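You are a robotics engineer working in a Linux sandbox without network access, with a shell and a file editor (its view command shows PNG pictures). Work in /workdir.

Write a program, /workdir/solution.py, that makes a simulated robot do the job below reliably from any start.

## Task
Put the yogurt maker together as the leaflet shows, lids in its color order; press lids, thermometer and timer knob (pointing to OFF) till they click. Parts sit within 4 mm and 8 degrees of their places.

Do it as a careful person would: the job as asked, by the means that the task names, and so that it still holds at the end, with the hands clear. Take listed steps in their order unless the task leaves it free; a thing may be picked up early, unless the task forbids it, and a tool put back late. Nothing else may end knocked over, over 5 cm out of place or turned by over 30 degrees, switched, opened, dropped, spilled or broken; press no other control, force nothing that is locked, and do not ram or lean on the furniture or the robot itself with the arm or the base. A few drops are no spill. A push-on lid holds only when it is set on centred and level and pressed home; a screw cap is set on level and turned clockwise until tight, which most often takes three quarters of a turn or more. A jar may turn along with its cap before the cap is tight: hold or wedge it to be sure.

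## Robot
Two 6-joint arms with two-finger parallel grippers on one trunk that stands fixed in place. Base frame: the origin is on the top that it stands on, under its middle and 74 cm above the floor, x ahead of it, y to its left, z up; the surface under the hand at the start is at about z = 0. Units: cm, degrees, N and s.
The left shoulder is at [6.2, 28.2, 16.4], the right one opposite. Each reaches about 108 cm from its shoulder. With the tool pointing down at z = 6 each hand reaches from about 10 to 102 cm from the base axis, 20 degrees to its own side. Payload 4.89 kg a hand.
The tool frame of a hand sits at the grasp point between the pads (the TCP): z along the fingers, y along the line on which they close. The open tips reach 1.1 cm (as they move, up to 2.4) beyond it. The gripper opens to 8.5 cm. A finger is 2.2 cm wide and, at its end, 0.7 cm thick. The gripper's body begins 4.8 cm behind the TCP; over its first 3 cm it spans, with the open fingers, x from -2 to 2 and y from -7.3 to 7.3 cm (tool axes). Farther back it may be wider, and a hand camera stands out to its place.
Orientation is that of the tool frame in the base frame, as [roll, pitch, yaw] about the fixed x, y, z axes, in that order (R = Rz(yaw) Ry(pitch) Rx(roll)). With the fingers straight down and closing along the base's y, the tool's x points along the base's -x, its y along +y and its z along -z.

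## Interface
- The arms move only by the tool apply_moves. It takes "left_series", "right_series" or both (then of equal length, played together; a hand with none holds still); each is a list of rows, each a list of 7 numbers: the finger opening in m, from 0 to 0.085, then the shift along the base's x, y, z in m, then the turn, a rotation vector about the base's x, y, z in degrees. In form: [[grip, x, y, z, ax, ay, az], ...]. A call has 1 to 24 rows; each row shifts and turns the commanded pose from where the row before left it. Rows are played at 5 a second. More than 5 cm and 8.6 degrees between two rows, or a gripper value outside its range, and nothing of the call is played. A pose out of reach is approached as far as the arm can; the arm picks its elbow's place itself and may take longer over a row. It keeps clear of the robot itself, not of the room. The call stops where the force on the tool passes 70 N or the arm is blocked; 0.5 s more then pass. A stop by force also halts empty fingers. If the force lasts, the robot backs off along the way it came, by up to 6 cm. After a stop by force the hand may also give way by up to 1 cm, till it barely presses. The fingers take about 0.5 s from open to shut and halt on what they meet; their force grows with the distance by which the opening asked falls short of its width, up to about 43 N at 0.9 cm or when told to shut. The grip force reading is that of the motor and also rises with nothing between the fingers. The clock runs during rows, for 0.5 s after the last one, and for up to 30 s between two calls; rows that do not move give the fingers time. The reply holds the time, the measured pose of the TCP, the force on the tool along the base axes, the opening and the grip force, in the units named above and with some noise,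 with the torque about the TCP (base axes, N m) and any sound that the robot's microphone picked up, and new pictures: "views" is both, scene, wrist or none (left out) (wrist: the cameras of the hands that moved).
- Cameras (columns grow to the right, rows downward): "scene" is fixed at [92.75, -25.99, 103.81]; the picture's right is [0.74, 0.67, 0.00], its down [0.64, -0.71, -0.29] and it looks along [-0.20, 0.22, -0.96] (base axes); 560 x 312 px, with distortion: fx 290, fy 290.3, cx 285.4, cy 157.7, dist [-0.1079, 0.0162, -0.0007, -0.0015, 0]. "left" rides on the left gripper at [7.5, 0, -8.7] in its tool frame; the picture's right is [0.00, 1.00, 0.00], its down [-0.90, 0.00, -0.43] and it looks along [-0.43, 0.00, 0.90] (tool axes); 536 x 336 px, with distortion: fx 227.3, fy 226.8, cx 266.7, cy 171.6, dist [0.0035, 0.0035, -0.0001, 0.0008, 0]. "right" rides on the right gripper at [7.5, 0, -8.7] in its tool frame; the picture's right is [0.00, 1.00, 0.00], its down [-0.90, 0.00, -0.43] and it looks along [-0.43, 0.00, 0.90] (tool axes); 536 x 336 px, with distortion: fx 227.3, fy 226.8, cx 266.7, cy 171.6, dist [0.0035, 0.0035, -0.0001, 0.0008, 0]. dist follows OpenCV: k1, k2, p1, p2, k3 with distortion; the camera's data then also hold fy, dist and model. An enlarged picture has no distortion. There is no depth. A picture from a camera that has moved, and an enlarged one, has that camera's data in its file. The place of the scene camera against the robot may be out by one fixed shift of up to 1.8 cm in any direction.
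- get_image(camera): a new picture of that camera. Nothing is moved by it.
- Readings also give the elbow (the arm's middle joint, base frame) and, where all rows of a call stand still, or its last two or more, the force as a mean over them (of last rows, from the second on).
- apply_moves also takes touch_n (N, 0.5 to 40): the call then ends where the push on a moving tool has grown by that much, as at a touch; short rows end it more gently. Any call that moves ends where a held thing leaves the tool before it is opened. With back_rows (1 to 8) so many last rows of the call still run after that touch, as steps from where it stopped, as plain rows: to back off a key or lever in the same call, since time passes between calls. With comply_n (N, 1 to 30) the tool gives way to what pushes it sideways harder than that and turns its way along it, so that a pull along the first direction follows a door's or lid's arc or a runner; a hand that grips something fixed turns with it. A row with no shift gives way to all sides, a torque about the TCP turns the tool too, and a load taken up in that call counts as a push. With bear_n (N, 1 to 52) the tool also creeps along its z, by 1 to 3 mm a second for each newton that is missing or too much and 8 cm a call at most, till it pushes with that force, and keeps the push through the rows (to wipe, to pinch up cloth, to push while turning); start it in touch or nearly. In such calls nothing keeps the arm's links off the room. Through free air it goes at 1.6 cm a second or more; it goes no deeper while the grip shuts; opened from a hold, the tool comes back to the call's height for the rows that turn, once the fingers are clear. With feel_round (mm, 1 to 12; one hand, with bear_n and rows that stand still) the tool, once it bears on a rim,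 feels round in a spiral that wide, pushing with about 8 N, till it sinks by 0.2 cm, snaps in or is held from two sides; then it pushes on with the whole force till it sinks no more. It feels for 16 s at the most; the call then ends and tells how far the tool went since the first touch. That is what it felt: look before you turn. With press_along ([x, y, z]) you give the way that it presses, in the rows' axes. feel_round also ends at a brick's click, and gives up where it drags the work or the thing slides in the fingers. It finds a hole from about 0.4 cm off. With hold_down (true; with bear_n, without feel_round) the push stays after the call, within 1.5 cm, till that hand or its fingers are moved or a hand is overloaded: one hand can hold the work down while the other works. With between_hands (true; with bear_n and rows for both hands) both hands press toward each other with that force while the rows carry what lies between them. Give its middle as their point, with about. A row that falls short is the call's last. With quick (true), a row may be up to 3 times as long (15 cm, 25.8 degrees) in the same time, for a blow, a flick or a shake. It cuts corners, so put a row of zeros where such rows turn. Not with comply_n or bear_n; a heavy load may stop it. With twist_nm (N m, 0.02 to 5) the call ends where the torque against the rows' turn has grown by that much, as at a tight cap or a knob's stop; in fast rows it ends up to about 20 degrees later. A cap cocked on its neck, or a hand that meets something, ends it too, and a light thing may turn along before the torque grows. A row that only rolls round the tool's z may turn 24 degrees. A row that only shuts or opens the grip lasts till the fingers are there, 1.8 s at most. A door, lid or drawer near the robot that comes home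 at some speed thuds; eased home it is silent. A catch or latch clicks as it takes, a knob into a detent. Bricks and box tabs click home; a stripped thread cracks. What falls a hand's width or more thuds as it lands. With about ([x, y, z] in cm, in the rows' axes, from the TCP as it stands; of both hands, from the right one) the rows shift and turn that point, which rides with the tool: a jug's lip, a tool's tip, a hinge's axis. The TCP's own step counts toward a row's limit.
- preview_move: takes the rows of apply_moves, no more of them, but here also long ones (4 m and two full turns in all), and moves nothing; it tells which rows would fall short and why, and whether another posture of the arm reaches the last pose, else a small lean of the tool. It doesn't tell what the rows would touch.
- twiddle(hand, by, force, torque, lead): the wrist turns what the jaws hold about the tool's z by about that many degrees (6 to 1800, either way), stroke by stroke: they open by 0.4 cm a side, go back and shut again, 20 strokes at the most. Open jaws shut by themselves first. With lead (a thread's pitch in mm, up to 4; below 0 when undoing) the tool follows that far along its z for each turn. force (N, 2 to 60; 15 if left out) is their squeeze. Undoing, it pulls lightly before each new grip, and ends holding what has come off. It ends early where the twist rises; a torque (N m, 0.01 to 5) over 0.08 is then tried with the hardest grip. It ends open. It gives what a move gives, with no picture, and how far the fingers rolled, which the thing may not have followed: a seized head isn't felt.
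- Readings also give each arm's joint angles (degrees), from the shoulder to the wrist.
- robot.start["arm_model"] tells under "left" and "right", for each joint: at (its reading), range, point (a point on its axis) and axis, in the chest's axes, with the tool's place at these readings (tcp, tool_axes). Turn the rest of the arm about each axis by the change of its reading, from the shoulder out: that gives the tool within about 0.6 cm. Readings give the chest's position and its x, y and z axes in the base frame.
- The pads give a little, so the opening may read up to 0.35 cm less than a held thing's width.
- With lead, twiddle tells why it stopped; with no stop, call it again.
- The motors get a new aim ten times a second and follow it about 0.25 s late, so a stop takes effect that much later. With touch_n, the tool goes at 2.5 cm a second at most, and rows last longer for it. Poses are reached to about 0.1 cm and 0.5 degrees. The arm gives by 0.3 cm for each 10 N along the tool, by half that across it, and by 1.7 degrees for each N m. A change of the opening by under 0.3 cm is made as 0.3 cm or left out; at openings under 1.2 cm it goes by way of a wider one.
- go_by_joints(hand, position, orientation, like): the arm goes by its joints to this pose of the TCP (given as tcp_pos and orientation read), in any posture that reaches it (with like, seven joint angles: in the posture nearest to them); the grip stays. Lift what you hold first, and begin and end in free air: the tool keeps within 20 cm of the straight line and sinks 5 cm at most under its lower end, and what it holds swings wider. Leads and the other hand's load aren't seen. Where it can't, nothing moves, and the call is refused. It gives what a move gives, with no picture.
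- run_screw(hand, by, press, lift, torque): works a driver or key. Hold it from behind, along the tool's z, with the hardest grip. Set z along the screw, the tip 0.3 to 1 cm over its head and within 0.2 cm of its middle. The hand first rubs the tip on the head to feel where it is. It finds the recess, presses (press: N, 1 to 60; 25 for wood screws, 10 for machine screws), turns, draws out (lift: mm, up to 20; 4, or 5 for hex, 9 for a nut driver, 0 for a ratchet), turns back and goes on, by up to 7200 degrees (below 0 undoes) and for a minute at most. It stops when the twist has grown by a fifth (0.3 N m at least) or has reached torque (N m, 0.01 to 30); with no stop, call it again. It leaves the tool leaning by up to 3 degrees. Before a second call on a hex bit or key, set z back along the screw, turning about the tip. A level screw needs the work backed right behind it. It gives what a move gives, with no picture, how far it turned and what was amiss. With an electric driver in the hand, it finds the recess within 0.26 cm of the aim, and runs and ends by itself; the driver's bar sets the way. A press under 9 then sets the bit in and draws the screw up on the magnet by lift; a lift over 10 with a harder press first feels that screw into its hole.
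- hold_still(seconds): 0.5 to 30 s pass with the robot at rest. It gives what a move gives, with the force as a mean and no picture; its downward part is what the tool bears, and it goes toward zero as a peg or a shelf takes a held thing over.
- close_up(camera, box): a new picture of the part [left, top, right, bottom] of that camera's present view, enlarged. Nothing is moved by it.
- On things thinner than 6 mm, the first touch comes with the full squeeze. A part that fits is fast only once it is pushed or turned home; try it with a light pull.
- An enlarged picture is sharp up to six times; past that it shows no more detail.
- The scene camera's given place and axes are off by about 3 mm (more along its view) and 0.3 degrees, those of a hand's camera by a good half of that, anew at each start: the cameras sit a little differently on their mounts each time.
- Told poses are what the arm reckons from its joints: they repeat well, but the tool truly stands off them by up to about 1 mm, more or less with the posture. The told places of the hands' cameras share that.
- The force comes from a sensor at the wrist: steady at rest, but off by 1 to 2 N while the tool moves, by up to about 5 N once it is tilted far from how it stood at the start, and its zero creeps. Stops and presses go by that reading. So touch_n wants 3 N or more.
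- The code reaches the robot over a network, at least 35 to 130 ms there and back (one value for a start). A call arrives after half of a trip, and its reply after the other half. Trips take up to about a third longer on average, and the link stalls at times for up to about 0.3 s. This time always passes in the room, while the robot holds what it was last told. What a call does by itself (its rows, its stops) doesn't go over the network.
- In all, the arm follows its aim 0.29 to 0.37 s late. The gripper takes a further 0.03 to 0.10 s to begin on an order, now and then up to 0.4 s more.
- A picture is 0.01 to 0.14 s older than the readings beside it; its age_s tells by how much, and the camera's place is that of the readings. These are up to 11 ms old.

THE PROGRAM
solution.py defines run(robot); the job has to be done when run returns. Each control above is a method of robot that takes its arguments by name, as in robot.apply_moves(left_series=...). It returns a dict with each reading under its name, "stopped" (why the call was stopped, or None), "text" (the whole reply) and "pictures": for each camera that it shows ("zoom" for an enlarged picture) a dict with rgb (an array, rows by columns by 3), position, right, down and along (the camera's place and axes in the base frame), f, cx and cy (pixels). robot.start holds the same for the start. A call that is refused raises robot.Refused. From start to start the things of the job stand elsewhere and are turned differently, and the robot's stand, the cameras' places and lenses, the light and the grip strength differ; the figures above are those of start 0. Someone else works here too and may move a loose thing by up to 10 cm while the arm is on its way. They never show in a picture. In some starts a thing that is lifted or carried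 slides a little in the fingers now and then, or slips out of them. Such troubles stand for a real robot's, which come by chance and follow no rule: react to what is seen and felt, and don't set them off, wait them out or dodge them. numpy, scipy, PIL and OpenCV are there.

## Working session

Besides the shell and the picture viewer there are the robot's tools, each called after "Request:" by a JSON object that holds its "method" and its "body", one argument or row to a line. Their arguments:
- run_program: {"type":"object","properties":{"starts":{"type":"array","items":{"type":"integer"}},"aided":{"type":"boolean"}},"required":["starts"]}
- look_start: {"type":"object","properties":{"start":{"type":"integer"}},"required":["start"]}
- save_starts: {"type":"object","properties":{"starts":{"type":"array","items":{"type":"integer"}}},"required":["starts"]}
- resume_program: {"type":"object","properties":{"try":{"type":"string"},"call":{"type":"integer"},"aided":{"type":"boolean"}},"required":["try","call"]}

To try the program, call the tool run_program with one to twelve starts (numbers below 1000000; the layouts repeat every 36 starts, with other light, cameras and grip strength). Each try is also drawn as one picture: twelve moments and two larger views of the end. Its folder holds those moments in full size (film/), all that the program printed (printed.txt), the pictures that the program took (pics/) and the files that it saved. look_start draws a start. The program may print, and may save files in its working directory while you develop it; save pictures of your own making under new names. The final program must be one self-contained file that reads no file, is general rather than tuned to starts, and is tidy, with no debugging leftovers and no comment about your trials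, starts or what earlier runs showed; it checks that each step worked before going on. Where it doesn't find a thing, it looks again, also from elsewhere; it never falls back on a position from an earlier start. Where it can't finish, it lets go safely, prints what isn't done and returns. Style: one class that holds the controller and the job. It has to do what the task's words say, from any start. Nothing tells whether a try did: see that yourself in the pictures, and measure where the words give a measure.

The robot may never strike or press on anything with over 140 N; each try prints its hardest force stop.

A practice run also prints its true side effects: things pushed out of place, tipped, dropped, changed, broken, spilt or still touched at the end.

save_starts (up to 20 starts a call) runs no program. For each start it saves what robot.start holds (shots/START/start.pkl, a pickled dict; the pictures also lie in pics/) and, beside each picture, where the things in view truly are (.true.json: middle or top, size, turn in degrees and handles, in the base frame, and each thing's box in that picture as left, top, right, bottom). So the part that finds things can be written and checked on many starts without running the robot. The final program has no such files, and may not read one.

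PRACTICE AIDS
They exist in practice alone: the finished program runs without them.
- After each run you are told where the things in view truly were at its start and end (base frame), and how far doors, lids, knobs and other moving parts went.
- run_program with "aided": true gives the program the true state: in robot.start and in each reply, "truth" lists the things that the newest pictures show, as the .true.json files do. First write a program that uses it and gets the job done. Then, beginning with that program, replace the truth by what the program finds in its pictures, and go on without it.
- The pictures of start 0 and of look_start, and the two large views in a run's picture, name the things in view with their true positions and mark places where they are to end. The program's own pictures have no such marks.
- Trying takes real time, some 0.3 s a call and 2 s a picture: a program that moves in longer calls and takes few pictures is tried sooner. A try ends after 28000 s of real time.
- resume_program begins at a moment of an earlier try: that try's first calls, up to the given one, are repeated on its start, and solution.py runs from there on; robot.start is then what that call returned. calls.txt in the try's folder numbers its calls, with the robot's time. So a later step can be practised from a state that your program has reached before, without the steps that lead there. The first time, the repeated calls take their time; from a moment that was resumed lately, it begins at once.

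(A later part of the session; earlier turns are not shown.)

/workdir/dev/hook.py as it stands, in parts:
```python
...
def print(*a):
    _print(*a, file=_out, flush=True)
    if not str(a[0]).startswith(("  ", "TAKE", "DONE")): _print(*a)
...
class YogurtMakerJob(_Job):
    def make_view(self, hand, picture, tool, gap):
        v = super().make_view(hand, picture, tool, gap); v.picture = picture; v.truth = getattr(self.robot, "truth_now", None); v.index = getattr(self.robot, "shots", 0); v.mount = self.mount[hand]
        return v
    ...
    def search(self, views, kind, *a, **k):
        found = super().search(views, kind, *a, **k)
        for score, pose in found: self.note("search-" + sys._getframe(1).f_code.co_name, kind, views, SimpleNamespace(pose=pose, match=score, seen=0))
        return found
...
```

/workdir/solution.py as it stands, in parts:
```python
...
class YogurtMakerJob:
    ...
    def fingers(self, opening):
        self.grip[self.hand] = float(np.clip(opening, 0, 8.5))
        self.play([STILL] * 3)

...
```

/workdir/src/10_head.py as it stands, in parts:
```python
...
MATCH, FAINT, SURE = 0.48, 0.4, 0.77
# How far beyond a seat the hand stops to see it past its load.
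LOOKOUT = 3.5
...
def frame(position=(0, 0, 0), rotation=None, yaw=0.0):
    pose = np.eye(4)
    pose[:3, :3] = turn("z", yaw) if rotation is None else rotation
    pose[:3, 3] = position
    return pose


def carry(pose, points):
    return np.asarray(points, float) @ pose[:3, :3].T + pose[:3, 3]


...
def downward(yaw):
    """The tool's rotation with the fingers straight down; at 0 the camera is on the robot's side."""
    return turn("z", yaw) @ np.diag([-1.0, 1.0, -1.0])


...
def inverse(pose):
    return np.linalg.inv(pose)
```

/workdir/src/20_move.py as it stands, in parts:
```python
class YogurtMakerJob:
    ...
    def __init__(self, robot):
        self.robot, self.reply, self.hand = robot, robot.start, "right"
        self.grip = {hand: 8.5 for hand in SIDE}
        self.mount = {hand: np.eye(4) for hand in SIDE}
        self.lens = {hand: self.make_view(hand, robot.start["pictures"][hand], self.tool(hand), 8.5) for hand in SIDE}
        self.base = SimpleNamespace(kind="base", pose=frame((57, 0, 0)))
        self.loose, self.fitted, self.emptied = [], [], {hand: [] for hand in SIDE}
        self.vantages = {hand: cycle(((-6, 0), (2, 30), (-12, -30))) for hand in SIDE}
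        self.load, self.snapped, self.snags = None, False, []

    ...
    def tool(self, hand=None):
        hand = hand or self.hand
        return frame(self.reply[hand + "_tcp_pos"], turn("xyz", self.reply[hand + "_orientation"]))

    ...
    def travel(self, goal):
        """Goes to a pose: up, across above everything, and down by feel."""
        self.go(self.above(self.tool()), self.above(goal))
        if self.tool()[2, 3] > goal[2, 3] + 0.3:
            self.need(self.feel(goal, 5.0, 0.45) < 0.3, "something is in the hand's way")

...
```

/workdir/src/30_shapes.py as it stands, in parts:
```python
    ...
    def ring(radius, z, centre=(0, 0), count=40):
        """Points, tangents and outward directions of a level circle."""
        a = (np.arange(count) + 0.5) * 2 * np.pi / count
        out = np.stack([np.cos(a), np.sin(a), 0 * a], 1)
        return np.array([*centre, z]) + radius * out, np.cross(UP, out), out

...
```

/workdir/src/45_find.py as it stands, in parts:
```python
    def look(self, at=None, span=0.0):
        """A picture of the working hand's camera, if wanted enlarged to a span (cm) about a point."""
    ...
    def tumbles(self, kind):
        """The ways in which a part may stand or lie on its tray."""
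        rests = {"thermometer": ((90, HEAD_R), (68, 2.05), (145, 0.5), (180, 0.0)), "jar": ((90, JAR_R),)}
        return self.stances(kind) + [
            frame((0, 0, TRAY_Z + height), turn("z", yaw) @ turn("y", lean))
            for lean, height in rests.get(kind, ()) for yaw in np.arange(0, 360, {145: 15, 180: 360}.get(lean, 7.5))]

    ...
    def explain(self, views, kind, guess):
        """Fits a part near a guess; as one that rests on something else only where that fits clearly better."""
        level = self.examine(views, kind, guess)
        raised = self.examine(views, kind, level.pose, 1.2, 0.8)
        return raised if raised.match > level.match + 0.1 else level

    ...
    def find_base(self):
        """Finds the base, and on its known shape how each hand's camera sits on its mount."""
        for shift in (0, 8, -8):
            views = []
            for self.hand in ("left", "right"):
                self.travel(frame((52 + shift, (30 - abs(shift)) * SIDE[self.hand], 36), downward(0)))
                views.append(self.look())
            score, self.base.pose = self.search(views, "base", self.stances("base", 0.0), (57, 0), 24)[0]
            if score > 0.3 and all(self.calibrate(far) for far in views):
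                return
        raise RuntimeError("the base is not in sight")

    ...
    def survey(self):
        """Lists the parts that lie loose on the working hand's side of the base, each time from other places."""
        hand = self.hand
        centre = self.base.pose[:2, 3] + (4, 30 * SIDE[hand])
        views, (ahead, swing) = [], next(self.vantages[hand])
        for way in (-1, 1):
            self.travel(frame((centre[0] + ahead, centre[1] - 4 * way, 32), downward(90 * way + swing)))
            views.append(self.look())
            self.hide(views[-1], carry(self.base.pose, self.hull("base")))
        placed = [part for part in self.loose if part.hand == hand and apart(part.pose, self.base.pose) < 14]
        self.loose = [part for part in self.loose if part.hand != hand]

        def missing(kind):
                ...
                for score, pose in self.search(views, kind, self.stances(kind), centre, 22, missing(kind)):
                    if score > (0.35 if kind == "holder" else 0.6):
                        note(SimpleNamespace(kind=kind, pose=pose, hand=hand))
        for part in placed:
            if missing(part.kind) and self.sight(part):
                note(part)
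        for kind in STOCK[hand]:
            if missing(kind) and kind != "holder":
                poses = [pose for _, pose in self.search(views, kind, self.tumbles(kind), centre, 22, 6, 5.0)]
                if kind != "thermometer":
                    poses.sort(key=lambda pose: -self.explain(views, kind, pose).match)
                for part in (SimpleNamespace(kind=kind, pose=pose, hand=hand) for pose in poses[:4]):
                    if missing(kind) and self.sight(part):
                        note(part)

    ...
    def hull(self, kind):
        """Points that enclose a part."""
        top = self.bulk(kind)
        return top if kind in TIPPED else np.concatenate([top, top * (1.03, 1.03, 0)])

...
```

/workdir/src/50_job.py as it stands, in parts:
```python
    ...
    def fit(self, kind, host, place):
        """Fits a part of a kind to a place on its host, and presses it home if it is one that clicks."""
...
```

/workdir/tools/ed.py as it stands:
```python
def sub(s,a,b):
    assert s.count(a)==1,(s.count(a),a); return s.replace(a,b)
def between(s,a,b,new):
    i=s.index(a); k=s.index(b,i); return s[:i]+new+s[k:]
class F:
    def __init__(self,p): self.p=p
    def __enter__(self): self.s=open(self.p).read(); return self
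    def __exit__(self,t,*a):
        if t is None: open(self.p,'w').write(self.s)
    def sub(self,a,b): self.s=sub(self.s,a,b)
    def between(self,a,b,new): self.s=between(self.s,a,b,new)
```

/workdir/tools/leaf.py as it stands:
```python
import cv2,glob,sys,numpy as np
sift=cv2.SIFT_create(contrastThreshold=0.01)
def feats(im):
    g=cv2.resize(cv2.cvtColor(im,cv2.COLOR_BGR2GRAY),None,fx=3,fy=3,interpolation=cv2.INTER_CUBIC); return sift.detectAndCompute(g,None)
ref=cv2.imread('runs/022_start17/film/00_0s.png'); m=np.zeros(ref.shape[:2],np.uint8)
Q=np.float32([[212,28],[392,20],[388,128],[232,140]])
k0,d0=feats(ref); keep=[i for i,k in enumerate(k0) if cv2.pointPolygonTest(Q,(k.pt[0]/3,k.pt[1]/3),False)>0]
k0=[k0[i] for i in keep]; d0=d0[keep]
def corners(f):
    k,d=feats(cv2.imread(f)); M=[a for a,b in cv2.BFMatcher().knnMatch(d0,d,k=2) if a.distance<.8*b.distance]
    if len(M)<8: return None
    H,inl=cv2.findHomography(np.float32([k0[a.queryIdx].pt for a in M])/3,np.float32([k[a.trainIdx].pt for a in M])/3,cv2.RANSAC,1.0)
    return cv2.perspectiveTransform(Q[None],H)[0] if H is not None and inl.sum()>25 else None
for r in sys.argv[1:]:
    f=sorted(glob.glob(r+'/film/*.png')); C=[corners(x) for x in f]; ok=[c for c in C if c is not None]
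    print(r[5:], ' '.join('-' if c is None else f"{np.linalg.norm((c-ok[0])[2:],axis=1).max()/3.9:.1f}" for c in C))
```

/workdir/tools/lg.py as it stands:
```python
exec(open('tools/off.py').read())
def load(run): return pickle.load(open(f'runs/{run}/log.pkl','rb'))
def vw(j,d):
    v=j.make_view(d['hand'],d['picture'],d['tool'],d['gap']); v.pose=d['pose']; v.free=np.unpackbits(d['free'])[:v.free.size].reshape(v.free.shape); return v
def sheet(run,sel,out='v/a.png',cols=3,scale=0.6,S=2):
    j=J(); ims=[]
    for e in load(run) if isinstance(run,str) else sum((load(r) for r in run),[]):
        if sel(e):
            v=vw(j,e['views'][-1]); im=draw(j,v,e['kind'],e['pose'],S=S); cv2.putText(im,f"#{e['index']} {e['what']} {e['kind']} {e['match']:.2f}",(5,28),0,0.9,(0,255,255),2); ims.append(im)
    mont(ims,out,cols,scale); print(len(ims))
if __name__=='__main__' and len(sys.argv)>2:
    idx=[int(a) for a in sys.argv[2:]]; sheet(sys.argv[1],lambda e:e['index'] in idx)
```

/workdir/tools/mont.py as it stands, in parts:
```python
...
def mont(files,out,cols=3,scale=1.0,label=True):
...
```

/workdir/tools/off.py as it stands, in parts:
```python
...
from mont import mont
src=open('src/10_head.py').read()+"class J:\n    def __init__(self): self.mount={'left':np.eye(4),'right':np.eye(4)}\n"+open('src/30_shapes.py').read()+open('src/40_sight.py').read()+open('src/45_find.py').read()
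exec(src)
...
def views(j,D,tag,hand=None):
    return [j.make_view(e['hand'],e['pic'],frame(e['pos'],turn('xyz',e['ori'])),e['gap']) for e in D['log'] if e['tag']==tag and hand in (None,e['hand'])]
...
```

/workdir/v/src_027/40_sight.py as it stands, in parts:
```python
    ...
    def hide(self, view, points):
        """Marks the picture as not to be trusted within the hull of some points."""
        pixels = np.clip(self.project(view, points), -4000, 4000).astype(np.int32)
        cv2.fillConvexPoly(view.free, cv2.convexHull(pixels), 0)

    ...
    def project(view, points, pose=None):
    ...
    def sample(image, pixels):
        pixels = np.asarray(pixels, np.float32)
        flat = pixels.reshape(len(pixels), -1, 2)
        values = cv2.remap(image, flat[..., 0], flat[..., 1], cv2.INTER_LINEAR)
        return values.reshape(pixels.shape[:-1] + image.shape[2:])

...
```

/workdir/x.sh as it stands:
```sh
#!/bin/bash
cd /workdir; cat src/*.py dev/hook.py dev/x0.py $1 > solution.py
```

```bash
cd /workdir && python3 tools/leaf.py runs/030_*; for r in 20 23 16; do grep -E "^TAKE|NOT SIG|STAGED|DONE" runs/030_start$r/log.txt | awk '{printf "%s; ", $0}' | sed 's/ in base \[[^]]*\]//g; s/ t=[0-9.]*//g' | cut -c1-1800; echo; echo; done
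cat > tools/t23.py <<'EOF'
exec(open('tools/lg.py').read().split("if __name__")[0])
j=J(); ims=[]
for run,c in (('030_start20',0),('030_start23',0),('030_start16',0)):
  L=load(run); last={}
  for e in L:
    if e['kind']=='jar' and e['what']=='search-survey': last.setdefault(e['index'],[]).append(e)
  for i,E in last.items():
    e=E[-1]; T=[t for t in (e['views'][-1]['truth'] or []) if 'yogurt jar' in t['name'] and t['tilt']>3]
    if len(E)>6 or T:
        print(run,i,[(t['centre'],t['tilt']) for t in T],[np.round(carry(x['pose'],(0,0,3.4))[:2],0).tolist()+[round(x['match'],2)] for x in E][-6:])
        if len(ims)<12 and i==min(k for k in last if len(last[k])>6):
          for d in e['views']:
            v=vw(j,d); im=(v.rgb[:,:,::-1]*(0.6+0.4*v.free[...,None])).astype(np.uint8).copy()
            for t in T: cv2.circle(im,tuple(j.project(v,np.array(t['centre'])).astype(int)),40,(0,255,255),1)
            ims.append(im)
mont(ims,'v/a.png',2,1.2)
EOF
python3 tools/t23.py
```

```text
030_start16 0.0 - 2.9 - 3.4 3.2 3.3 3.2 3.2 3.4 3.3 3.3
030_start20 0.0 - 0.1 0.1 0.9 0.5 0.4 0.3 0.4 0.3 0.4 0.0
030_start23 0.0 - 0.2 0.1 0.3 0.4 0.2 0.1 0.2 - 0.3 0.1
TAKE knob c27 yaw 85 lean 0 room 1.94; DONE knob c62; TAKE rack c66 yaw 90 lean 0 room 3.28; DONE rack c86; TAKE jar c88 yaw 30 lean 0 room 1.26; STAGED drop of jar c96; TAKE jar c106 yaw 0 lean 0 room 1.16; DONE jar c125; TAKE jar c127 yaw -40 lean 0 room 1.20; STAGED drop of jar c140; NOT SIGHTED jar c155; NOT SIGHTED jar c162; NOT SIGHTED jar c169; NOT SIGHTED jar c176; TAKE jar c184 yaw 40 lean 0 room 1.20; DONE jar c210; TAKE jar c218 yaw 40 lean 0 room 1.23; STAGED drop of jar c231; TAKE jar c248 yaw 60 lean 0 room 1.21; DONE jar c271; TAKE jar c273 yaw 0 lean 0 room 2.23; STAGED drop of jar c281; TAKE jar c291 yaw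 0 lean 0 room 3.79; DONE jar c309; TAKE jar c311 yaw 0 lean 0 room 3.66; STAGED drop of jar c321; TAKE jar c331 yaw 0 lean 0 room 3.46; DONE jar c355; TAKE jar c363 yaw 0 lean 0 room 9.00; STAGED drop of jar c373; TAKE jar c395 yaw -75 lean 0 room 9.00; TAKE jar c419 yaw 90 lean 45 room 3.86; TAKE jar c438 yaw 0 lean 0 room 8.81; DONE jar c460; 


TAKE knob c27 yaw 81 lean 0 room 1.89; DONE knob c65; TAKE rack c69 yaw 86 lean 0 room 3.28; DONE rack c95; TAKE jar c97 yaw 40 lean 0 room 1.41; STAGED drop of jar c106; TAKE jar c122 yaw -40 lean 9 room 1.59; NOT SIGHTED jar c145; NOT SIGHTED jar c152; NOT SIGHTED jar c159; NOT SIGHTED jar c166; TAKE jar c176 yaw 35 lean 9 room 1.26; DONE jar c203; TAKE jar c205 yaw 40 lean 0 room 1.38; STAGED drop of jar c215; TAKE jar c225 yaw 40 lean 0 room 1.39; DONE jar c243; TAKE jar c245 yaw 40 lean 0 room 1.46; STAGED drop of jar c256; TAKE jar c266 yaw 0 lean 0 room 1.86; DONE jar c290; TAKE jar c292 yaw 40 lean 0 room 1.45; STAGED drop of jar c300; TAKE jar c310 yaw 40 lean 0 room 1.32; DONE jar c327; TAKE jar c329 yaw 0 lean 0 room 3.72; STAGED drop of jar c342; TAKE jar c352 yaw 0 lean 0 room 3.61; DONE jar c376; TAKE jar c378 yaw 0 lean 0 room 9.00; STAGED drop of jar c389; TAKE jar c411 yaw 88 lean 0 room 9.00; TAKE jar c431 yaw 90 lean 45 room 5.45; TAKE jar c445 yaw 0 lean 0 room 9.00; DONE jar c470; 


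TAKE knob c27 yaw 86 lean 0 room 1.89; DONE knob c59; TAKE rack c64 yaw -89 lean 0 room 3.25; DONE rack c86; TAKE jar c88 yaw -40 lean 0 room 1.31; STAGED drop of jar c98; TAKE jar c108 yaw -35 lean 0 room 1.39; DONE jar c131; TAKE jar c133 yaw -40 lean 0 room 1.32; STAGED drop of jar c141; NOT SIGHTED jar c156; NOT SIGHTED jar c163; NOT SIGHTED jar c170; NOT SIGHTED jar c177; TAKE jar c179 yaw -40 lean 0 room 1.30; DONE jar c199; TAKE jar c201 yaw -40 lean 0 room 1.27; STAGED drop of jar c211; TAKE jar c234 yaw -20 lean 11 room 1.24; DONE jar c256; TAKE jar c258 yaw -40 lean 0 room 1.41; STAGED drop of jar c268; TAKE jar c285 yaw 50 lean 0 room 1.18; DONE jar c307; TAKE jar c309 yaw -15 lean 0 room 1.37; STAGED drop of jar c318; NOT SIGHTED jar c333; NOT SIGHTED jar c347; NOT SIGHTED jar c354; TAKE jar c361 yaw 8 lean 0 room 9.00; TAKE jar c384 yaw 90 lean 45 room 5.18; TAKE jar c400 yaw 0 lean 0 room 9.00; DONE jar c421; NOT SIGHTED jar c433; TAKE jar c447 yaw 55 lean 0 room 9.00; TAKE jar c465 yaw 90 lean 45 room 5.21; TAKE jar c483 yaw 0 lean 0 room 9.00; STAGED drop of jar c492; TAKE jar c514 yaw 50 lean 0 room 9.00; TAKE jar c533 yaw 90 lean 45 room 5.25; TAKE jar c549 yaw 0 lean 0 room 9.00; TAKE jar c580 yaw -13 lean 0 room 9.00; TAKE jar c604 yaw 90 lean 45 room 5.21; TAKE jar c620 yaw 0 lean 0 room 9.00; DONE jar c643; 


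030_start20 42 [] [[43.0, -27.0, 0.4], [51.0, -48.0, 0.39], [43.0, -29.0, 0.39], [51.0, -48.0, 0.37], [74.0, -43.0, 0.36], [74.0, -42.0, 0.35]]
030_start20 114 [([76.2, -42.1, 2.9], 90)] [[44.0, -27.0, 0.41], [77.0, -41.0, 0.41], [76.0, -42.0, 0.4], [44.0, -28.0, 0.39], [63.0, -49.0, 0.38], [77.0, -42.0, 0.38]]
030_start23 30 [([61.7, -19.8, 4.2], 9)] [[69.0, -38.0, 0.88], [61.0, -37.0, 0.88], [70.0, -30.0, 0.86], [70.0, -22.0, 0.85], [62.0, -29.0, 0.8], [62.0, -20.0, 0.71]]
030_start23 38 [([62.2, -19.8, 4.2], 9)] [[38.0, -28.0, 0.46], [38.0, -28.0, 0.44], [66.0, -44.0, 0.35], [66.0, -44.0, 0.32], [43.0, -13.0, 0.31], [68.0, -43.0, 0.3]]
030_start23 114 [([68.9, -27.2, 2.9], 90)] [[69.0, -27.0, 0.74], [69.0, -27.0, 0.71], [75.0, -37.0, 0.42], [75.0, -38.0, 0.4], [69.0, -45.0, 0.38], [40.0, -29.0, 0.38]]
030_start16 42 [([58.4, -18.6, 4.3], 12)] [[29.0, -33.0, 0.49], [30.0, -33.0, 0.46], [29.0, -23.0, 0.43], [48.0, -51.0, 0.38], [34.0, -15.0, 0.37], [28.0, -24.0, 0.35]]
030_start16 66 [([58.4, -18.6, 4.3], 12)] [[59.0, -19.0, 0.57], [30.0, -32.0, 0.51], [29.0, -34.0, 0.48], [29.0, -24.0, 0.47], [59.0, -21.0, 0.41], [50.0, -16.0, 0.35]]
030_start16 84 [([56.2, -32.8, 2.9], 90)] [[56.0, -33.0, 0.56], [56.0, -33.0, 0.54], [29.0, -32.0, 0.47], [30.0, -33.0, 0.46], [28.0, -25.0, 0.4], [57.0, -16.0, 0.35]]
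030_start16 99 [([53.2, -41.5, 2.8], 90), ([57.1, -35.2, 2.9], 90)] [[29.0, -33.0, 0.5], [53.0, -42.0, 0.49], [53.0, -42.0, 0.47], [30.0, -33.0, 0.45], [29.0, -23.0, 0.44], [57.0, -35.0, 0.37]]
030_start16 130 [([57.7, -35.6, 2.9], 90)] [[29.0, -32.0, 0.52], [58.0, -36.0, 0.49], [30.0, -32.0, 0.49], [58.0, -35.0, 0.49], [29.0, -23.0, 0.44], [28.0, -42.0, 0.38]]
030_start16 151 [([51.9, -29.3, 2.9], 90)] [[52.0, -29.0, 0.79], [51.0, -29.0, 0.76], [29.0, -32.0, 0.46], [30.0, -33.0, 0.45], [52.0, -31.0, 0.4], [28.0, -25.0, 0.4]]
030_start16 169 [([60.1, -30.0, 2.9], 90)] [[28.0, -32.0, 0.5], [29.0, -32.0, 0.49], [60.0, -30.0, 0.48], [29.0, -23.0, 0.44], [60.0, -30.0, 0.43], [29.0, -22.0, 0.4]]
```

View /workdir/v/a.png

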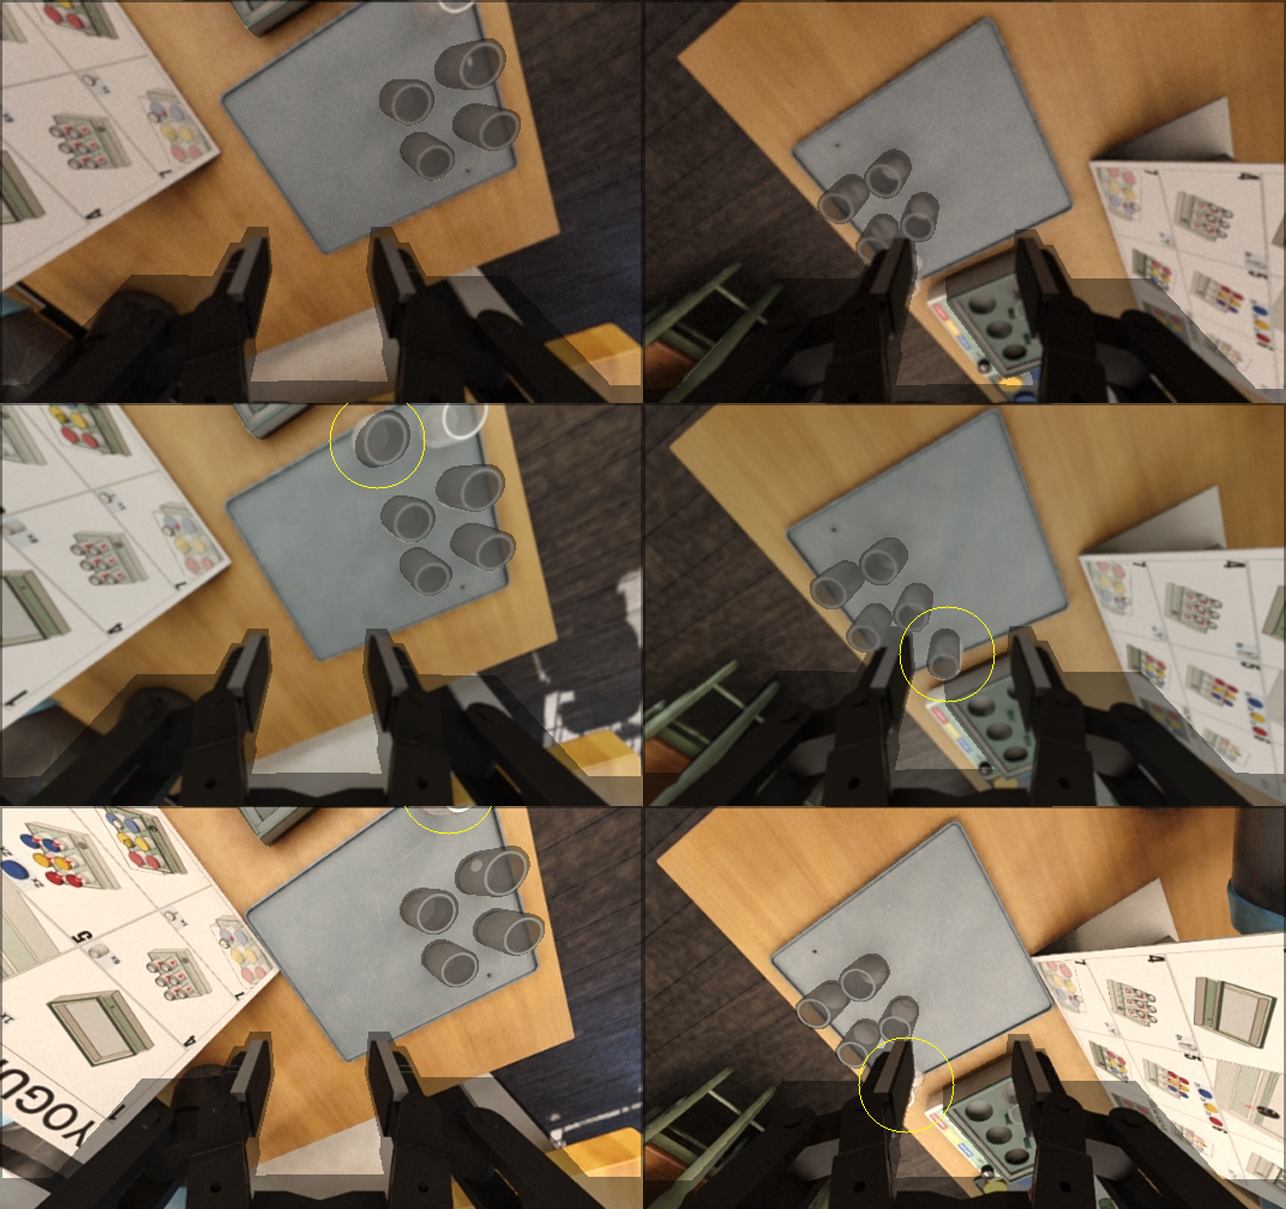

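```bash
cd /workdir && cat > tools/t24.py <<'EOF'
exec(open('tools/lg.py').read().split("if __name__")[0])
j=J(); e=[e for e in load('030_start20') if e['what']=='search-survey'][0]; d=e['views'][0]; v0=vw(j,d)
rel=inverse(v0.tool)@v0.told
def view(tool,gap):
    cam=tool@rel; p=dict(d['picture']); p.update(position=cam[:3,3],right=cam[:3,0],down=cam[:3,1],along=cam[:3,2]); return j.make_view('right',p,tool,gap)
xs,ys=np.meshgrid(np.arange(-14,19.,1),np.arange(-46,-15.,1))
def cover(tools,gap,side=-1):
    V=[view(t,gap) for t in tools]; out=[]
    for v in V:
        j.hide(v,carry(frame(yaw=90),j.hull('base')))
        P=np.stack([xs,ys*-side,0*xs],-1)[:,:,None,:]+np.concatenate([j.ring(2.1,7.3,count=8)[0],j.ring(2.4,2,count=8)[0]])
        out.append(j.sample(v.free,j.project(v,P)).mean(2))
    out=np.array(out); return out.max(0).min(),out.mean(0).min(),(out.mean(0)>0.7).mean(),(out.mean(0)>0.9).mean()
for gap in (6.3,8.5,0):
  for z in (32,38):
    for off in (4,0,-4,8):
      print('gap',gap,'z',z,'off',off,' | '.join(f"{a},{s}: "+' '.join(f"{x:.2f}" for x in cover([frame((4+a,-30-off*w,z),downward(90*w+s)) for w in (-1,1)],gap)) for a,s in ((-6,0),(2,30),(-12,-30),(2,0),(-2,-15))))
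EOF
python3 tools/t24.py
```

```text
gap 6.3 z 32 off 4 -6,0: 1.00 0.50 0.94 0.78 | 2,30: 0.56 0.44 0.95 0.83 | -12,-30: 0.00 0.00 0.88 0.77 | 2,0: 1.00 0.50 0.94 0.79 | -2,-15: 0.56 0.47 0.96 0.83
gap 6.3 z 32 off 0 -6,0: 0.38 0.34 0.90 0.82 | 2,30: 0.12 0.06 0.89 0.81 | -12,-30: 0.00 0.00 0.84 0.77 | 2,0: 0.38 0.34 0.90 0.81 | -2,-15: 0.19 0.09 0.90 0.81
gap 6.3 z 32 off -4 -6,0: 0.75 0.38 0.68 0.58 | 2,30: 0.12 0.06 0.78 0.65 | -12,-30: 0.00 0.00 0.74 0.62 | 2,0: 0.75 0.38 0.68 0.58 | -2,-15: 0.31 0.16 0.75 0.60
gap 6.3 z 32 off 8 -6,0: 1.00 0.50 0.86 0.65 | 2,30: 0.94 0.50 0.94 0.80 | -12,-30: 0.50 0.41 0.86 0.69 | 2,0: 1.00 0.50 0.86 0.66 | -2,-15: 1.00 0.50 0.92 0.75
gap 6.3 z 38 off 4 -6,0: 1.00 0.59 0.99 0.91 | 2,30: 0.69 0.53 0.99 0.92 | -12,-30: 0.06 0.03 0.93 0.86 | 2,0: 1.00 0.62 0.99 0.92 | -2,-15: 0.81 0.66 1.00 0.94
gap 6.3 z 38 off 0 -6,0: 0.75 0.62 0.99 0.90 | 2,30: 0.50 0.28 0.93 0.85 | -12,-30: 0.00 0.00 0.89 0.82 | 2,0: 0.81 0.66 0.99 0.90 | -2,-15: 0.62 0.31 0.96 0.87
gap 6.3 z 38 off -4 -6,0: 0.75 0.44 0.81 0.68 | 2,30: 0.50 0.25 0.83 0.72 | -12,-30: 0.12 0.06 0.79 0.68 | 2,0: 0.75 0.44 0.81 0.68 | -2,-15: 0.75 0.44 0.82 0.68
gap 6.3 z 38 off 8 -6,0: 1.00 0.50 0.94 0.81 | 2,30: 1.00 0.62 1.00 0.91 | -12,-30: 0.50 0.47 0.95 0.81 | 2,0: 1.00 0.50 0.94 0.81 | -2,-15: 1.00 0.56 0.98 0.90
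gap 8.5 z 32 off 4 -6,0: 1.00 0.50 0.98 0.89 | 2,30: 0.62 0.50 0.97 0.89 | -12,-30: 0.31 0.25 0.91 0.83 | 2,0: 1.00 0.50 0.97 0.89 | -2,-15: 1.00 0.66 1.00 0.91
gap 8.5 z 32 off 0 -6,0: 0.38 0.38 0.92 0.83 | 2,30: 0.50 0.31 0.90 0.81 | -12,-30: 0.06 0.03 0.85 0.78 | 2,0: 0.38 0.34 0.92 0.82 | -2,-15: 0.56 0.50 0.92 0.82
gap 8.5 z 32 off -4 -6,0: 0.75 0.38 0.68 0.58 | 2,30: 0.75 0.38 0.78 0.65 | -12,-30: 0.06 0.03 0.74 0.62 | 2,0: 0.75 0.38 0.68 0.58 | -2,-15: 0.69 0.38 0.75 0.60
gap 8.5 z 32 off 8 -6,0: 1.00 0.50 0.93 0.83 | 2,30: 0.94 0.66 0.98 0.90 | -12,-30: 0.81 0.50 0.95 0.81 | 2,0: 1.00 0.50 0.93 0.82 | -2,-15: 1.00 0.50 0.96 0.87
gap 8.5 z 38 off 4 -6,0: 1.00 0.69 1.00 0.96 | 2,30: 0.69 0.53 0.99 0.93 | -12,-30: 0.56 0.44 0.95 0.89 | 2,0: 1.00 0.66 1.00 0.96 | -2,-15: 1.00 0.75 1.00 0.96
gap 8.5 z 38 off 0 -6,0: 0.88 0.69 1.00 0.91 | 2,30: 0.69 0.47 0.93 0.85 | -12,-30: 0.50 0.25 0.89 0.82 | 2,0: 0.88 0.69 1.00 0.91 | -2,-15: 0.75 0.50 0.97 0.87
gap 8.5 z 38 off -4 -6,0: 0.75 0.44 0.81 0.68 | 2,30: 0.75 0.38 0.83 0.72 | -12,-30: 0.50 0.25 0.79 0.68 | 2,0: 0.75 0.44 0.81 0.68 | -2,-15: 0.75 0.44 0.82 0.68
gap 8.5 z 38 off 8 -6,0: 1.00 0.56 0.98 0.91 | 2,30: 1.00 0.75 1.00 0.96 | -12,-30: 1.00 0.56 0.99 0.92 | 2,0: 1.00 0.56 0.98 0.91 | -2,-15: 1.00 0.72 1.00 0.94
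gap 0 z 32 off 4 -6,0: 1.00 0.50 0.90 0.76 | 2,30: 0.00 0.00 0.83 0.73 | -12,-30: 0.00 0.00 0.83 0.74 | 2,0: 1.00 0.50 0.90 0.75 | -2,-15: 0.31 0.25 0.86 0.73
gap 0 z 32 off 0 -6,0: 0.38 0.25 0.90 0.80 | 2,30: 0.00 0.00 0.86 0.79 | -12,-30: 0.00 0.00 0.83 0.76 | 2,0: 0.38 0.25 0.90 0.80 | -2,-15: 0.06 0.06 0.88 0.80
gap 0 z 32 off -4 -6,0: 0.50 0.25 0.68 0.58 | 2,30: 0.25 0.12 0.78 0.65 | -12,-30: 0.38 0.19 0.74 0.62 | 2,0: 0.50 0.25 0.68 0.58 | -2,-15: 0.44 0.22 0.75 0.60
gap 0 z 32 off 8 -6,0: 1.00 0.50 0.71 0.52 | 2,30: 0.44 0.22 0.73 0.60 | -12,-30: 0.00 0.00 0.74 0.61 | 2,0: 1.00 0.50 0.71 0.52 | -2,-15: 1.00 0.50 0.71 0.55
gap 0 z 38 off 4 -6,0: 1.00 0.50 0.96 0.89 | 2,30: 0.25 0.16 0.90 0.82 | -12,-30: 0.19 0.09 0.90 0.83 | 2,0: 1.00 0.50 0.96 0.88 | -2,-15: 0.62 0.47 0.94 0.84
gap 0 z 38 off 0 -6,0: 0.50 0.50 0.99 0.90 | 2,30: 0.12 0.06 0.91 0.85 | -12,-30: 0.31 0.25 0.88 0.82 | 2,0: 0.50 0.50 0.99 0.90 | -2,-15: 0.31 0.31 0.95 0.86
gap 0 z 38 off -4 -6,0: 0.75 0.44 0.81 0.68 | 2,30: 0.62 0.31 0.83 0.72 | -12,-30: 0.75 0.38 0.79 0.68 | 2,0: 0.75 0.44 0.81 0.68 | -2,-15: 0.75 0.44 0.82 0.68
gap 0 z 38 off 8 -6,0: 1.00 0.50 0.87 0.74 | 2,30: 0.56 0.28 0.82 0.72 | -12,-30: 0.12 0.06 0.85 0.74 | 2,0: 1.00 0.50 0.87 0.73 | -2,-15: 1.00 0.50 0.83 0.70
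```

```bash
cd /workdir && cat > /tmp/e7.py <<'EOF'
exec(open('tools/ed.py').read())
with F('src/20_move.py') as f:
    f.sub('cycle(((-6, 0), (2, 30), (-12, -30)))','cycle(VANTAGES)')
with F('src/10_head.py') as f:
    f.sub('# How far beyond a seat','''# From where a tray is surveyed: how far ahead of its middle, how far to either side, and how far turned.
VANTAGES = (-6, 4, 0), (2, 8, 25), (-2, 4, -15)
# How far beyond a seat''')
with F('src/45_find.py') as f:
    f.between('''        views, (ahead, swing) = [], next(''','''            views.append(self.look())
            self.hide(views[-1]''','''        views, (ahead, aside, swing), self.grip[hand] = [], next(self.vantages[hand]), 8.5
        for way in (-1, 1):
            self.travel(frame((centre[0] + ahead, centre[1] - aside * way, 32), downward(90 * way + swing)))
''')
    f.between('''                poses = [pose for _, pose in self.search(views, kind, self.tumbles(kind), centre, 22, 6, 5.0)]''','''                for part in (SimpleNamespace(kind=kind''','''                poses = [pose for _, pose in self.search(views, kind, self.tumbles(kind), centre, 22, 8, 5.0)]
                if kind != "thermometer":
                    fits = sorted((self.explain(views, kind, pose) for pose in poses), key=lambda fit: -fit.match)
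                    poses = [fit.pose for fit in fits if fit.match > FAINT]
''')
with F('dev/x0.py') as f:
    f.sub('cycle(((-6, 0), (2, 30), (-12, -30)))','cycle(VANTAGES)')
EOF
python3 /tmp/e7.py; sed -n '/def survey/,/def sight/p' src/45_find.py; sed -n '/def withdraw/,/def assemble/p' src/50_job.py
```

```text
    def survey(self):
        """Lists the parts that lie loose on the working hand's side of the base, each time from other places."""
        hand = self.hand
        centre = self.base.pose[:2, 3] + (4, 30 * SIDE[hand])
        views, (ahead, aside, swing), self.grip[hand] = [], next(self.vantages[hand]), 8.5
        for way in (-1, 1):
            self.travel(frame((centre[0] + ahead, centre[1] - aside * way, 32), downward(90 * way + swing)))
            views.append(self.look())
            self.hide(views[-1], carry(self.base.pose, self.hull("base")))
        placed = [part for part in self.loose if part.hand == hand and apart(part.pose, self.base.pose) < 14]
        self.loose = [part for part in self.loose if part.hand != hand]

        def missing(kind):
            return STOCK[hand][kind] - sum(part.kind == kind for part in self.loose + self.fitted)

        def note(part):
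            self.loose.append(part)
            for view in views:
                self.hide(view, carry(part.pose, self.hull(part.kind)))

        for kind in STOCK[hand]:
            if kind != "thermometer":
                for score, pose in self.search(views, kind, self.stances(kind), centre, 22, missing(kind)):
                    if score > (0.35 if kind == "holder" else 0.6):
                        note(SimpleNamespace(kind=kind, pose=pose, hand=hand))
        for part in placed:
            if missing(part.kind) and self.sight(part):
                note(part)
        for kind in STOCK[hand]:
            if missing(kind) and kind != "holder":
                poses = [pose for _, pose in self.search(views, kind, self.tumbles(kind), centre, 22, 8, 5.0)]
                if kind != "thermometer":
                    fits = sorted((self.explain(views, kind, pose) for pose in poses), key=lambda fit: -fit.match)
                    poses = [fit.pose for fit in fits if fit.match > FAINT]
                for part in (SimpleNamespace(kind=kind, pose=pose, hand=hand) for pose in poses[:4]):
                    if missing(kind) and self.sight(part):
                        note(part)

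    def sight(self, part, yaw=0.0):
    def withdraw(self):
        """Sets down what is held, opens the fingers and rises."""
        try:
            if self.load:
                self.put_back()
        except RuntimeError:
            if self.load:
                self.sink(tip_reach(0) + TRAY_Z + 1.0)
                self.let_go()
        self.fingers(max(self.grip[self.hand], self.gap() + 1.0))
        self.play(self.steps(self.tool(), backed(self.tool(), 4), 1.5))

    def assemble(self):
```

```bash
cd /workdir && cat > /tmp/e8.py <<'EOF'
exec(open('tools/ed.py').read())
with F('src/45_find.py') as f:
    f.sub('''        views, (ahead, aside, swing), self.grip[hand] = [], next(self.vantages[hand]), 8.5
''','''        views, (ahead, aside, swing) = [], next(self.vantages[hand])
''')
    f.sub('''downward(90 * way + swing)))
''','''downward(90 * way + swing)))
            self.fingers(8.5)
''')
EOF
python3 /tmp/e8.py; echo 'DROPS, WHEN, GAP, UNTIL = ["knob", "rack", "red", "red", "yellow", "blue", "cover", "thermometer"], (-1, 2), 1, "none"' > dev/d2.py; ./x.sh "dev/slip.py dev/d2.py"; python3 -c "import ast;ast.parse(open('solution.py').read())"
cat > tools/judge.py <<'EOF'
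"""judge.py RUN...: checks the 'truly, at the end' line pasted in printed/summary files is not available, so uses the last truth in log.pkl"""
EOF
rm tools/judge.py; ls runs/030_start20; tail -5 runs/030_start20/printed.txt | cut -c1-300; tail -3 runs/030_start20/calls.txt
```

```text
calls.txt
film
film.png
log.pkl
log.txt
pics
printed.txt
solution.py
states.pkl
Trying again: the jar slipped out of the fingers
HEARD c373 664.3 ['heard: thud']
STAGED drop of jar c373
Trying again: the jar slipped out of the fingers
Not finished: practice ends here. Not fitted: cover, red, red, yellow, yellow, blue, blue, thermometer.
460 846.4 s close_up
461 850.1 s apply_moves
462 852.5 s apply_moves
```

Request:
{"method": "run_program", "body": {
  "starts": [25,27,14],
  "aided": true
}}

```text
start 25: the program ran to its end; ended at 339 s after 174 calls; force stops 0; side effects: none; picture: runs/031_start25/film.png
truly, at the start (base frame, cm): yogurt maker base middle [53.5, 3.6, 2.9], turned 88.0 degrees; jar rack middle [43.8, -28.5, 2.8], turned 86.0 degrees; yogurt jar middle [64.7, -31.3, 3.9], turned 90.0 degrees; yogurt jar middle [56.8, -31.3, 3.9], turned 90.0 degrees; yogurt jar middle [64.7, -23.4, 3.9], turned 90.0 degrees; yogurt jar middle [56.8, -23.4, 3.9], turned 90.0 degrees; yogurt jar middle [64.7, -15.5, 3.9], turned 90.0 degrees; yogurt jar middle [56.8, -15.5, 3.9], turned 90.0 degrees; clear cover middle [44.3, 32.0, 4.4], turned 90.0 degrees; red jar lid middle [57.2, 31.0, 1.1], turned 90.0 degrees; red jar lid middle [65.0, 39.0, 1.1], turned 90.0 degrees; yellow jar lid middle [65.0, 23.0, 1.1], turned 90.0 degrees; yellow jar lid middle [57.2, 39.0, 1.1], turned 90.0 degrees; blue jar lid middle [65.0, 31.0, 1.1], turned 90.0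 degrees; blue jar lid middle [57.6, 22.2, 1.1], turned -24.0 degrees; dial thermometer middle [62.3, 45.8, 3.4], turned 90.0 degrees
truly, at the end (base frame, cm): yogurt maker base middle [53.5, 3.6, 2.9], turned 88.0 degrees; jar rack middle [43.8, -28.5, 2.8], turned 86.0 degrees; yogurt jar middle [64.7, -31.3, 3.9], turned 90.0 degrees; yogurt jar middle [56.7, -31.3, 3.9], turned 87.0 degrees; yogurt jar middle [64.7, -23.4, 3.9], turned 90.0 degrees; yogurt jar middle [56.8, -23.4, 3.9], turned 90.0 degrees; yogurt jar middle [64.7, -15.5, 3.9], turned 90.0 degrees; yogurt jar middle [56.8, -15.5, 3.9], turned 90.0 degrees; clear cover middle [44.3, 32.0, 4.4], turned 90.0 degrees; red jar lid middle [57.2, 31.0, 1.1], turned 90.0 degrees; red jar lid middle [65.0, 39.0, 1.1], turned 90.0 degrees; yellow jar lid middle [65.0, 23.0, 1.1], turned 90.0 degrees; yellow jar lid middle [57.2, 39.0, 1.1], turned 90.0 degrees; blue jar lid middle [65.0, 31.0, 1.1], turned 90.0 degrees; blue jar lid middle [57.6, 22.2, 1.1], turned -24.0 degrees; dial thermometer middle [62.3, 45.8, 3.4], turned 90.0 degrees
HEARD c42 84.3 ['heard: thud']
STAGED drop of knob c42
Trying again: the knob slipped out of the fingers
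Trying again: the fingers met something at the knob
Trying again: the fingers met something at the knob
Trying again: the fingers met something at the knob
Trying again: the fingers met something at the knob
Trying again: the fingers met something at the knob
Trying again: the fingers met something at the knob
Not finished: gave up on the knob. Not fitted: rack, jar, jar, jar, jar, jar, jar, knob, cover, red, red, yellow, yellow, blue, blue, thermometer.

start 27: the program ran to its end; ended at 1199 s after 629 calls; force stops 0; side effects: none; picture: runs/031_start27/film.png
truly, at the start (base frame, cm): yogurt maker base middle [65.3, -1.6, 2.9], turned 87.0 degrees; jar rack middle [53.7, -31.0, 2.8], turned 91.0 degrees; yogurt jar middle [74.2, -38.5, 3.9], turned 91.0 degrees; yogurt jar middle [66.3, -38.6, 3.9], turned 91.0 degrees; yogurt jar middle [74.1, -30.6, 3.9], turned 91.0 degrees; yogurt jar middle [66.2, -30.7, 3.9], turned 91.0 degrees; yogurt jar middle [74.0, -22.7, 3.9], turned 91.0 degrees; yogurt jar middle [66.1, -22.8, 3.9], turned 91.0 degrees; clear cover middle [54.3, 27.0, 4.4], turned 90.0 degrees; red jar lid middle [67.2, 26.0, 1.1], turned 90.0 degrees; red jar lid middle [75.0, 34.0, 1.1], turned 90.0 degrees; yellow jar lid middle [75.0, 18.0, 1.1], turned 90.0 degrees; yellow jar lid middle [67.2, 34.0, 1.1], turned 90.0 degrees; blue jar lid middle [75.0, 26.0, 1.1], turned 90.0 degrees; blue jar lid middle [67.2, 18.0, 1.1], turned 90.0 degrees; dial thermometer middle [72.3, 40.8, 3.4], turned 90.0 degrees
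truly, at the end (base frame, cm): yogurt maker base middle [65.3, -1.6, 2.9], turned 87.0 degrees; jar rack middle [63.2, -1.4, 4.5], turned -93.0 degrees; yogurt jar middle [67.4, 5.6, 5.6], turned 131.0 degrees; yogurt jar middle [59.7, 5.8, 5.6], turned 46.0 degrees; yogurt jar middle [67.1, -1.6, 5.6], turned 131.0 degrees; yogurt jar middle [59.3, -1.3, 5.6], turned 131.0 degrees; yogurt jar middle [66.8, -8.8, 5.6], turned 91.0 degrees; yogurt jar middle [58.9, -8.4, 5.6], turned 167.0 degrees; clear cover middle [54.3, 27.0, 4.4], turned 90.0 degrees; red jar lid middle [66.8, -8.8, 8.7], turned 89.0 degrees; red jar lid middle [58.9, -8.4, 8.7], turned 91.0 degrees; yellow jar lid middle [69.6, 7.6, 7.3], turned 128.0 degrees; yellow jar lid middle [59.3, -1.3, 8.7], turned 90.0 degrees; blue jar lid middle [75.0, 26.0, 1.1], turned 90.0 degrees; blue jar lid middle [67.2, 18.0, 1.1], turned 90.0 degrees; dial thermometer middle [72.3, 40.8, 3.4], turned 90.0 degrees
STAGED drop of knob c41
Trying again: the knob slipped out of the fingers
STAGED drop of rack c105
Trying again: the rack slipped out of the fingers
SLID rack c131 [-0.08 -0.15  0.06] [ 0.   -0.   -0.02] gap 2.69
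HEARD c302 495.6 ['heard: thud']
STAGED drop of red c302
Trying again: the red slipped out of the fingers
HEARD c379 641.1 ['heard: thud']
STAGED drop of red c379
Trying again: the red slipped out of the fingers
STAGED drop of yellow c458
Trying again: the yellow slipped out of the fingers
Trying again: no yellow is in sight
Trying again: no yellow is in sight
Trying again: no yellow is in sight
Trying again: no yellow is in sight
Trying again: no yellow is in sight
Trying again: no yellow is in sight
Trying again: no yellow is in sight
Not finished: gave up on the yellow. Not fitted: cover, yellow, blue, blue, thermometer.

start 14: the program ran to its end; ended at 1338 s after 789 calls; force stops 0; side effects: none; picture: runs/031_start14/film.png
truly, at the start (base frame, cm): yogurt maker base middle [60.5, 4.4, 2.9], turned 87.0 degrees; jar rack middle [48.6, -23.2, 2.8], turned 90.0 degrees; yogurt jar middle [69.1, -30.9, 3.9], turned 90.0 degrees; yogurt jar middle [61.2, -30.9, 3.9], turned 90.0 degrees; yogurt jar middle [69.0, -23.0, 3.9], turned 90.0 degrees; yogurt jar middle [61.1, -23.0, 3.9], turned 90.0 degrees; yogurt jar middle [69.0, -15.1, 3.9], turned 90.0 degrees; yogurt jar middle [60.4, -16.5, 3.9], turned -2.0 degrees; clear cover middle [49.1, 32.9, 4.4], turned 93.0 degrees; red jar lid middle [62.1, 32.6, 1.1], turned 93.0 degrees; red jar lid middle [69.4, 41.0, 1.1], turned 93.0 degrees; yellow jar lid middle [70.3, 25.1, 1.1], turned 93.0 degrees; yellow jar lid middle [61.6, 40.6, 1.1], turned 93.0 degrees; blue jar lid middle [69.9, 33.0, 1.1], turned 93.0 degrees; blue jar lid middle [62.5, 24.6, 1.1], turned 93.0 degrees; dial thermometer middle [63.3, 47.3, 2.2], turned -143.0 degrees
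truly, at the end (base frame, cm): yogurt maker base middle [60.5, 4.4, 2.9], turned 87.0 degrees; jar rack middle [58.4, 4.7, 4.5], turned -93.0 degrees; yogurt jar middle [55.1, 12.1, 5.6], turned 39.0 degrees; yogurt jar middle [62.8, 11.7, 5.6], turned 135.0 degrees; yogurt jar middle [62.3, 4.4, 5.6], turned 131.0 degrees; yogurt jar middle [54.6, 4.8, 5.6], turned 96.0 degrees; yogurt jar middle [61.8, -2.7, 5.6], turned 91.0 degrees; yogurt jar middle [54.2, -2.3, 5.6], turned 78.0 degrees; clear cover middle [58.3, 4.5, 8.9], turned 87.0 degrees; red jar lid middle [61.8, -2.7, 8.7], turned 115.0 degrees; red jar lid middle [54.2, -2.3, 8.7], turned 121.0 degrees; yellow jar lid middle [54.6, 4.8, 8.7], turned 117.0 degrees; yellow jar lid middle [62.3, 4.4, 8.7], turned 78.0 degrees; blue jar lid middle [62.8, 11.7, 8.7], turned 93.0 degrees; blue jar lid middle [55.1, 12.1, 8.7], turned 96.0 degrees; dial thermometer middle [58.7, 11.6, 9.8], turned 88.0 degrees
STAGED drop of knob c40
Trying again: the knob slipped out of the fingers
STAGED drop of rack c98
Trying again: the rack slipped out of the fingers
SLID rack c130 [0.14 0.14 0.05] [ 0.    1.35 -0.08] gap 2.69
HEARD c318 536.4 ['heard: thud']
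STAGED drop of red c318
Trying again: the red slipped out of the fingers
HEARD c381 648.1 ['heard: thud']
STAGED drop of red c381
Trying again: the red slipped out of the fingers
STAGED drop of yellow c439
Trying again: the yellow slipped out of the fingers
SLID yellow c519 [-0.04 -0.04  0.16] [ 0. -0. -0.] gap 5.24
HEARD c549 924.7 ['heard: thud']
STAGED drop of blue c549
Trying again: the blue slipped out of the fingers
HEARD c655 1091.0 ['heard: thud']
STAGED drop of cover c655
Trying again: the cover slipped out of the fingers
SLID thermometer c739 [0.26 0.08 0.  ] [ 0. -0.  0.] gap 3.26
SPIRAL c746 ["left joints allow a turn about the tool's z of: [80.0, -260.0]", 'the left tool went since the first touch: [0.0, 0.16, -0.68]', 'stopped in row 3 (left hand): it sank and bears again, or is held from two sides; the commanded pose is now the measured one']
STOP c746 1273.8 stopped in row 3 (left hand): it sank and bears again, or is held from two sides; the commanded pose is now the measured one
```

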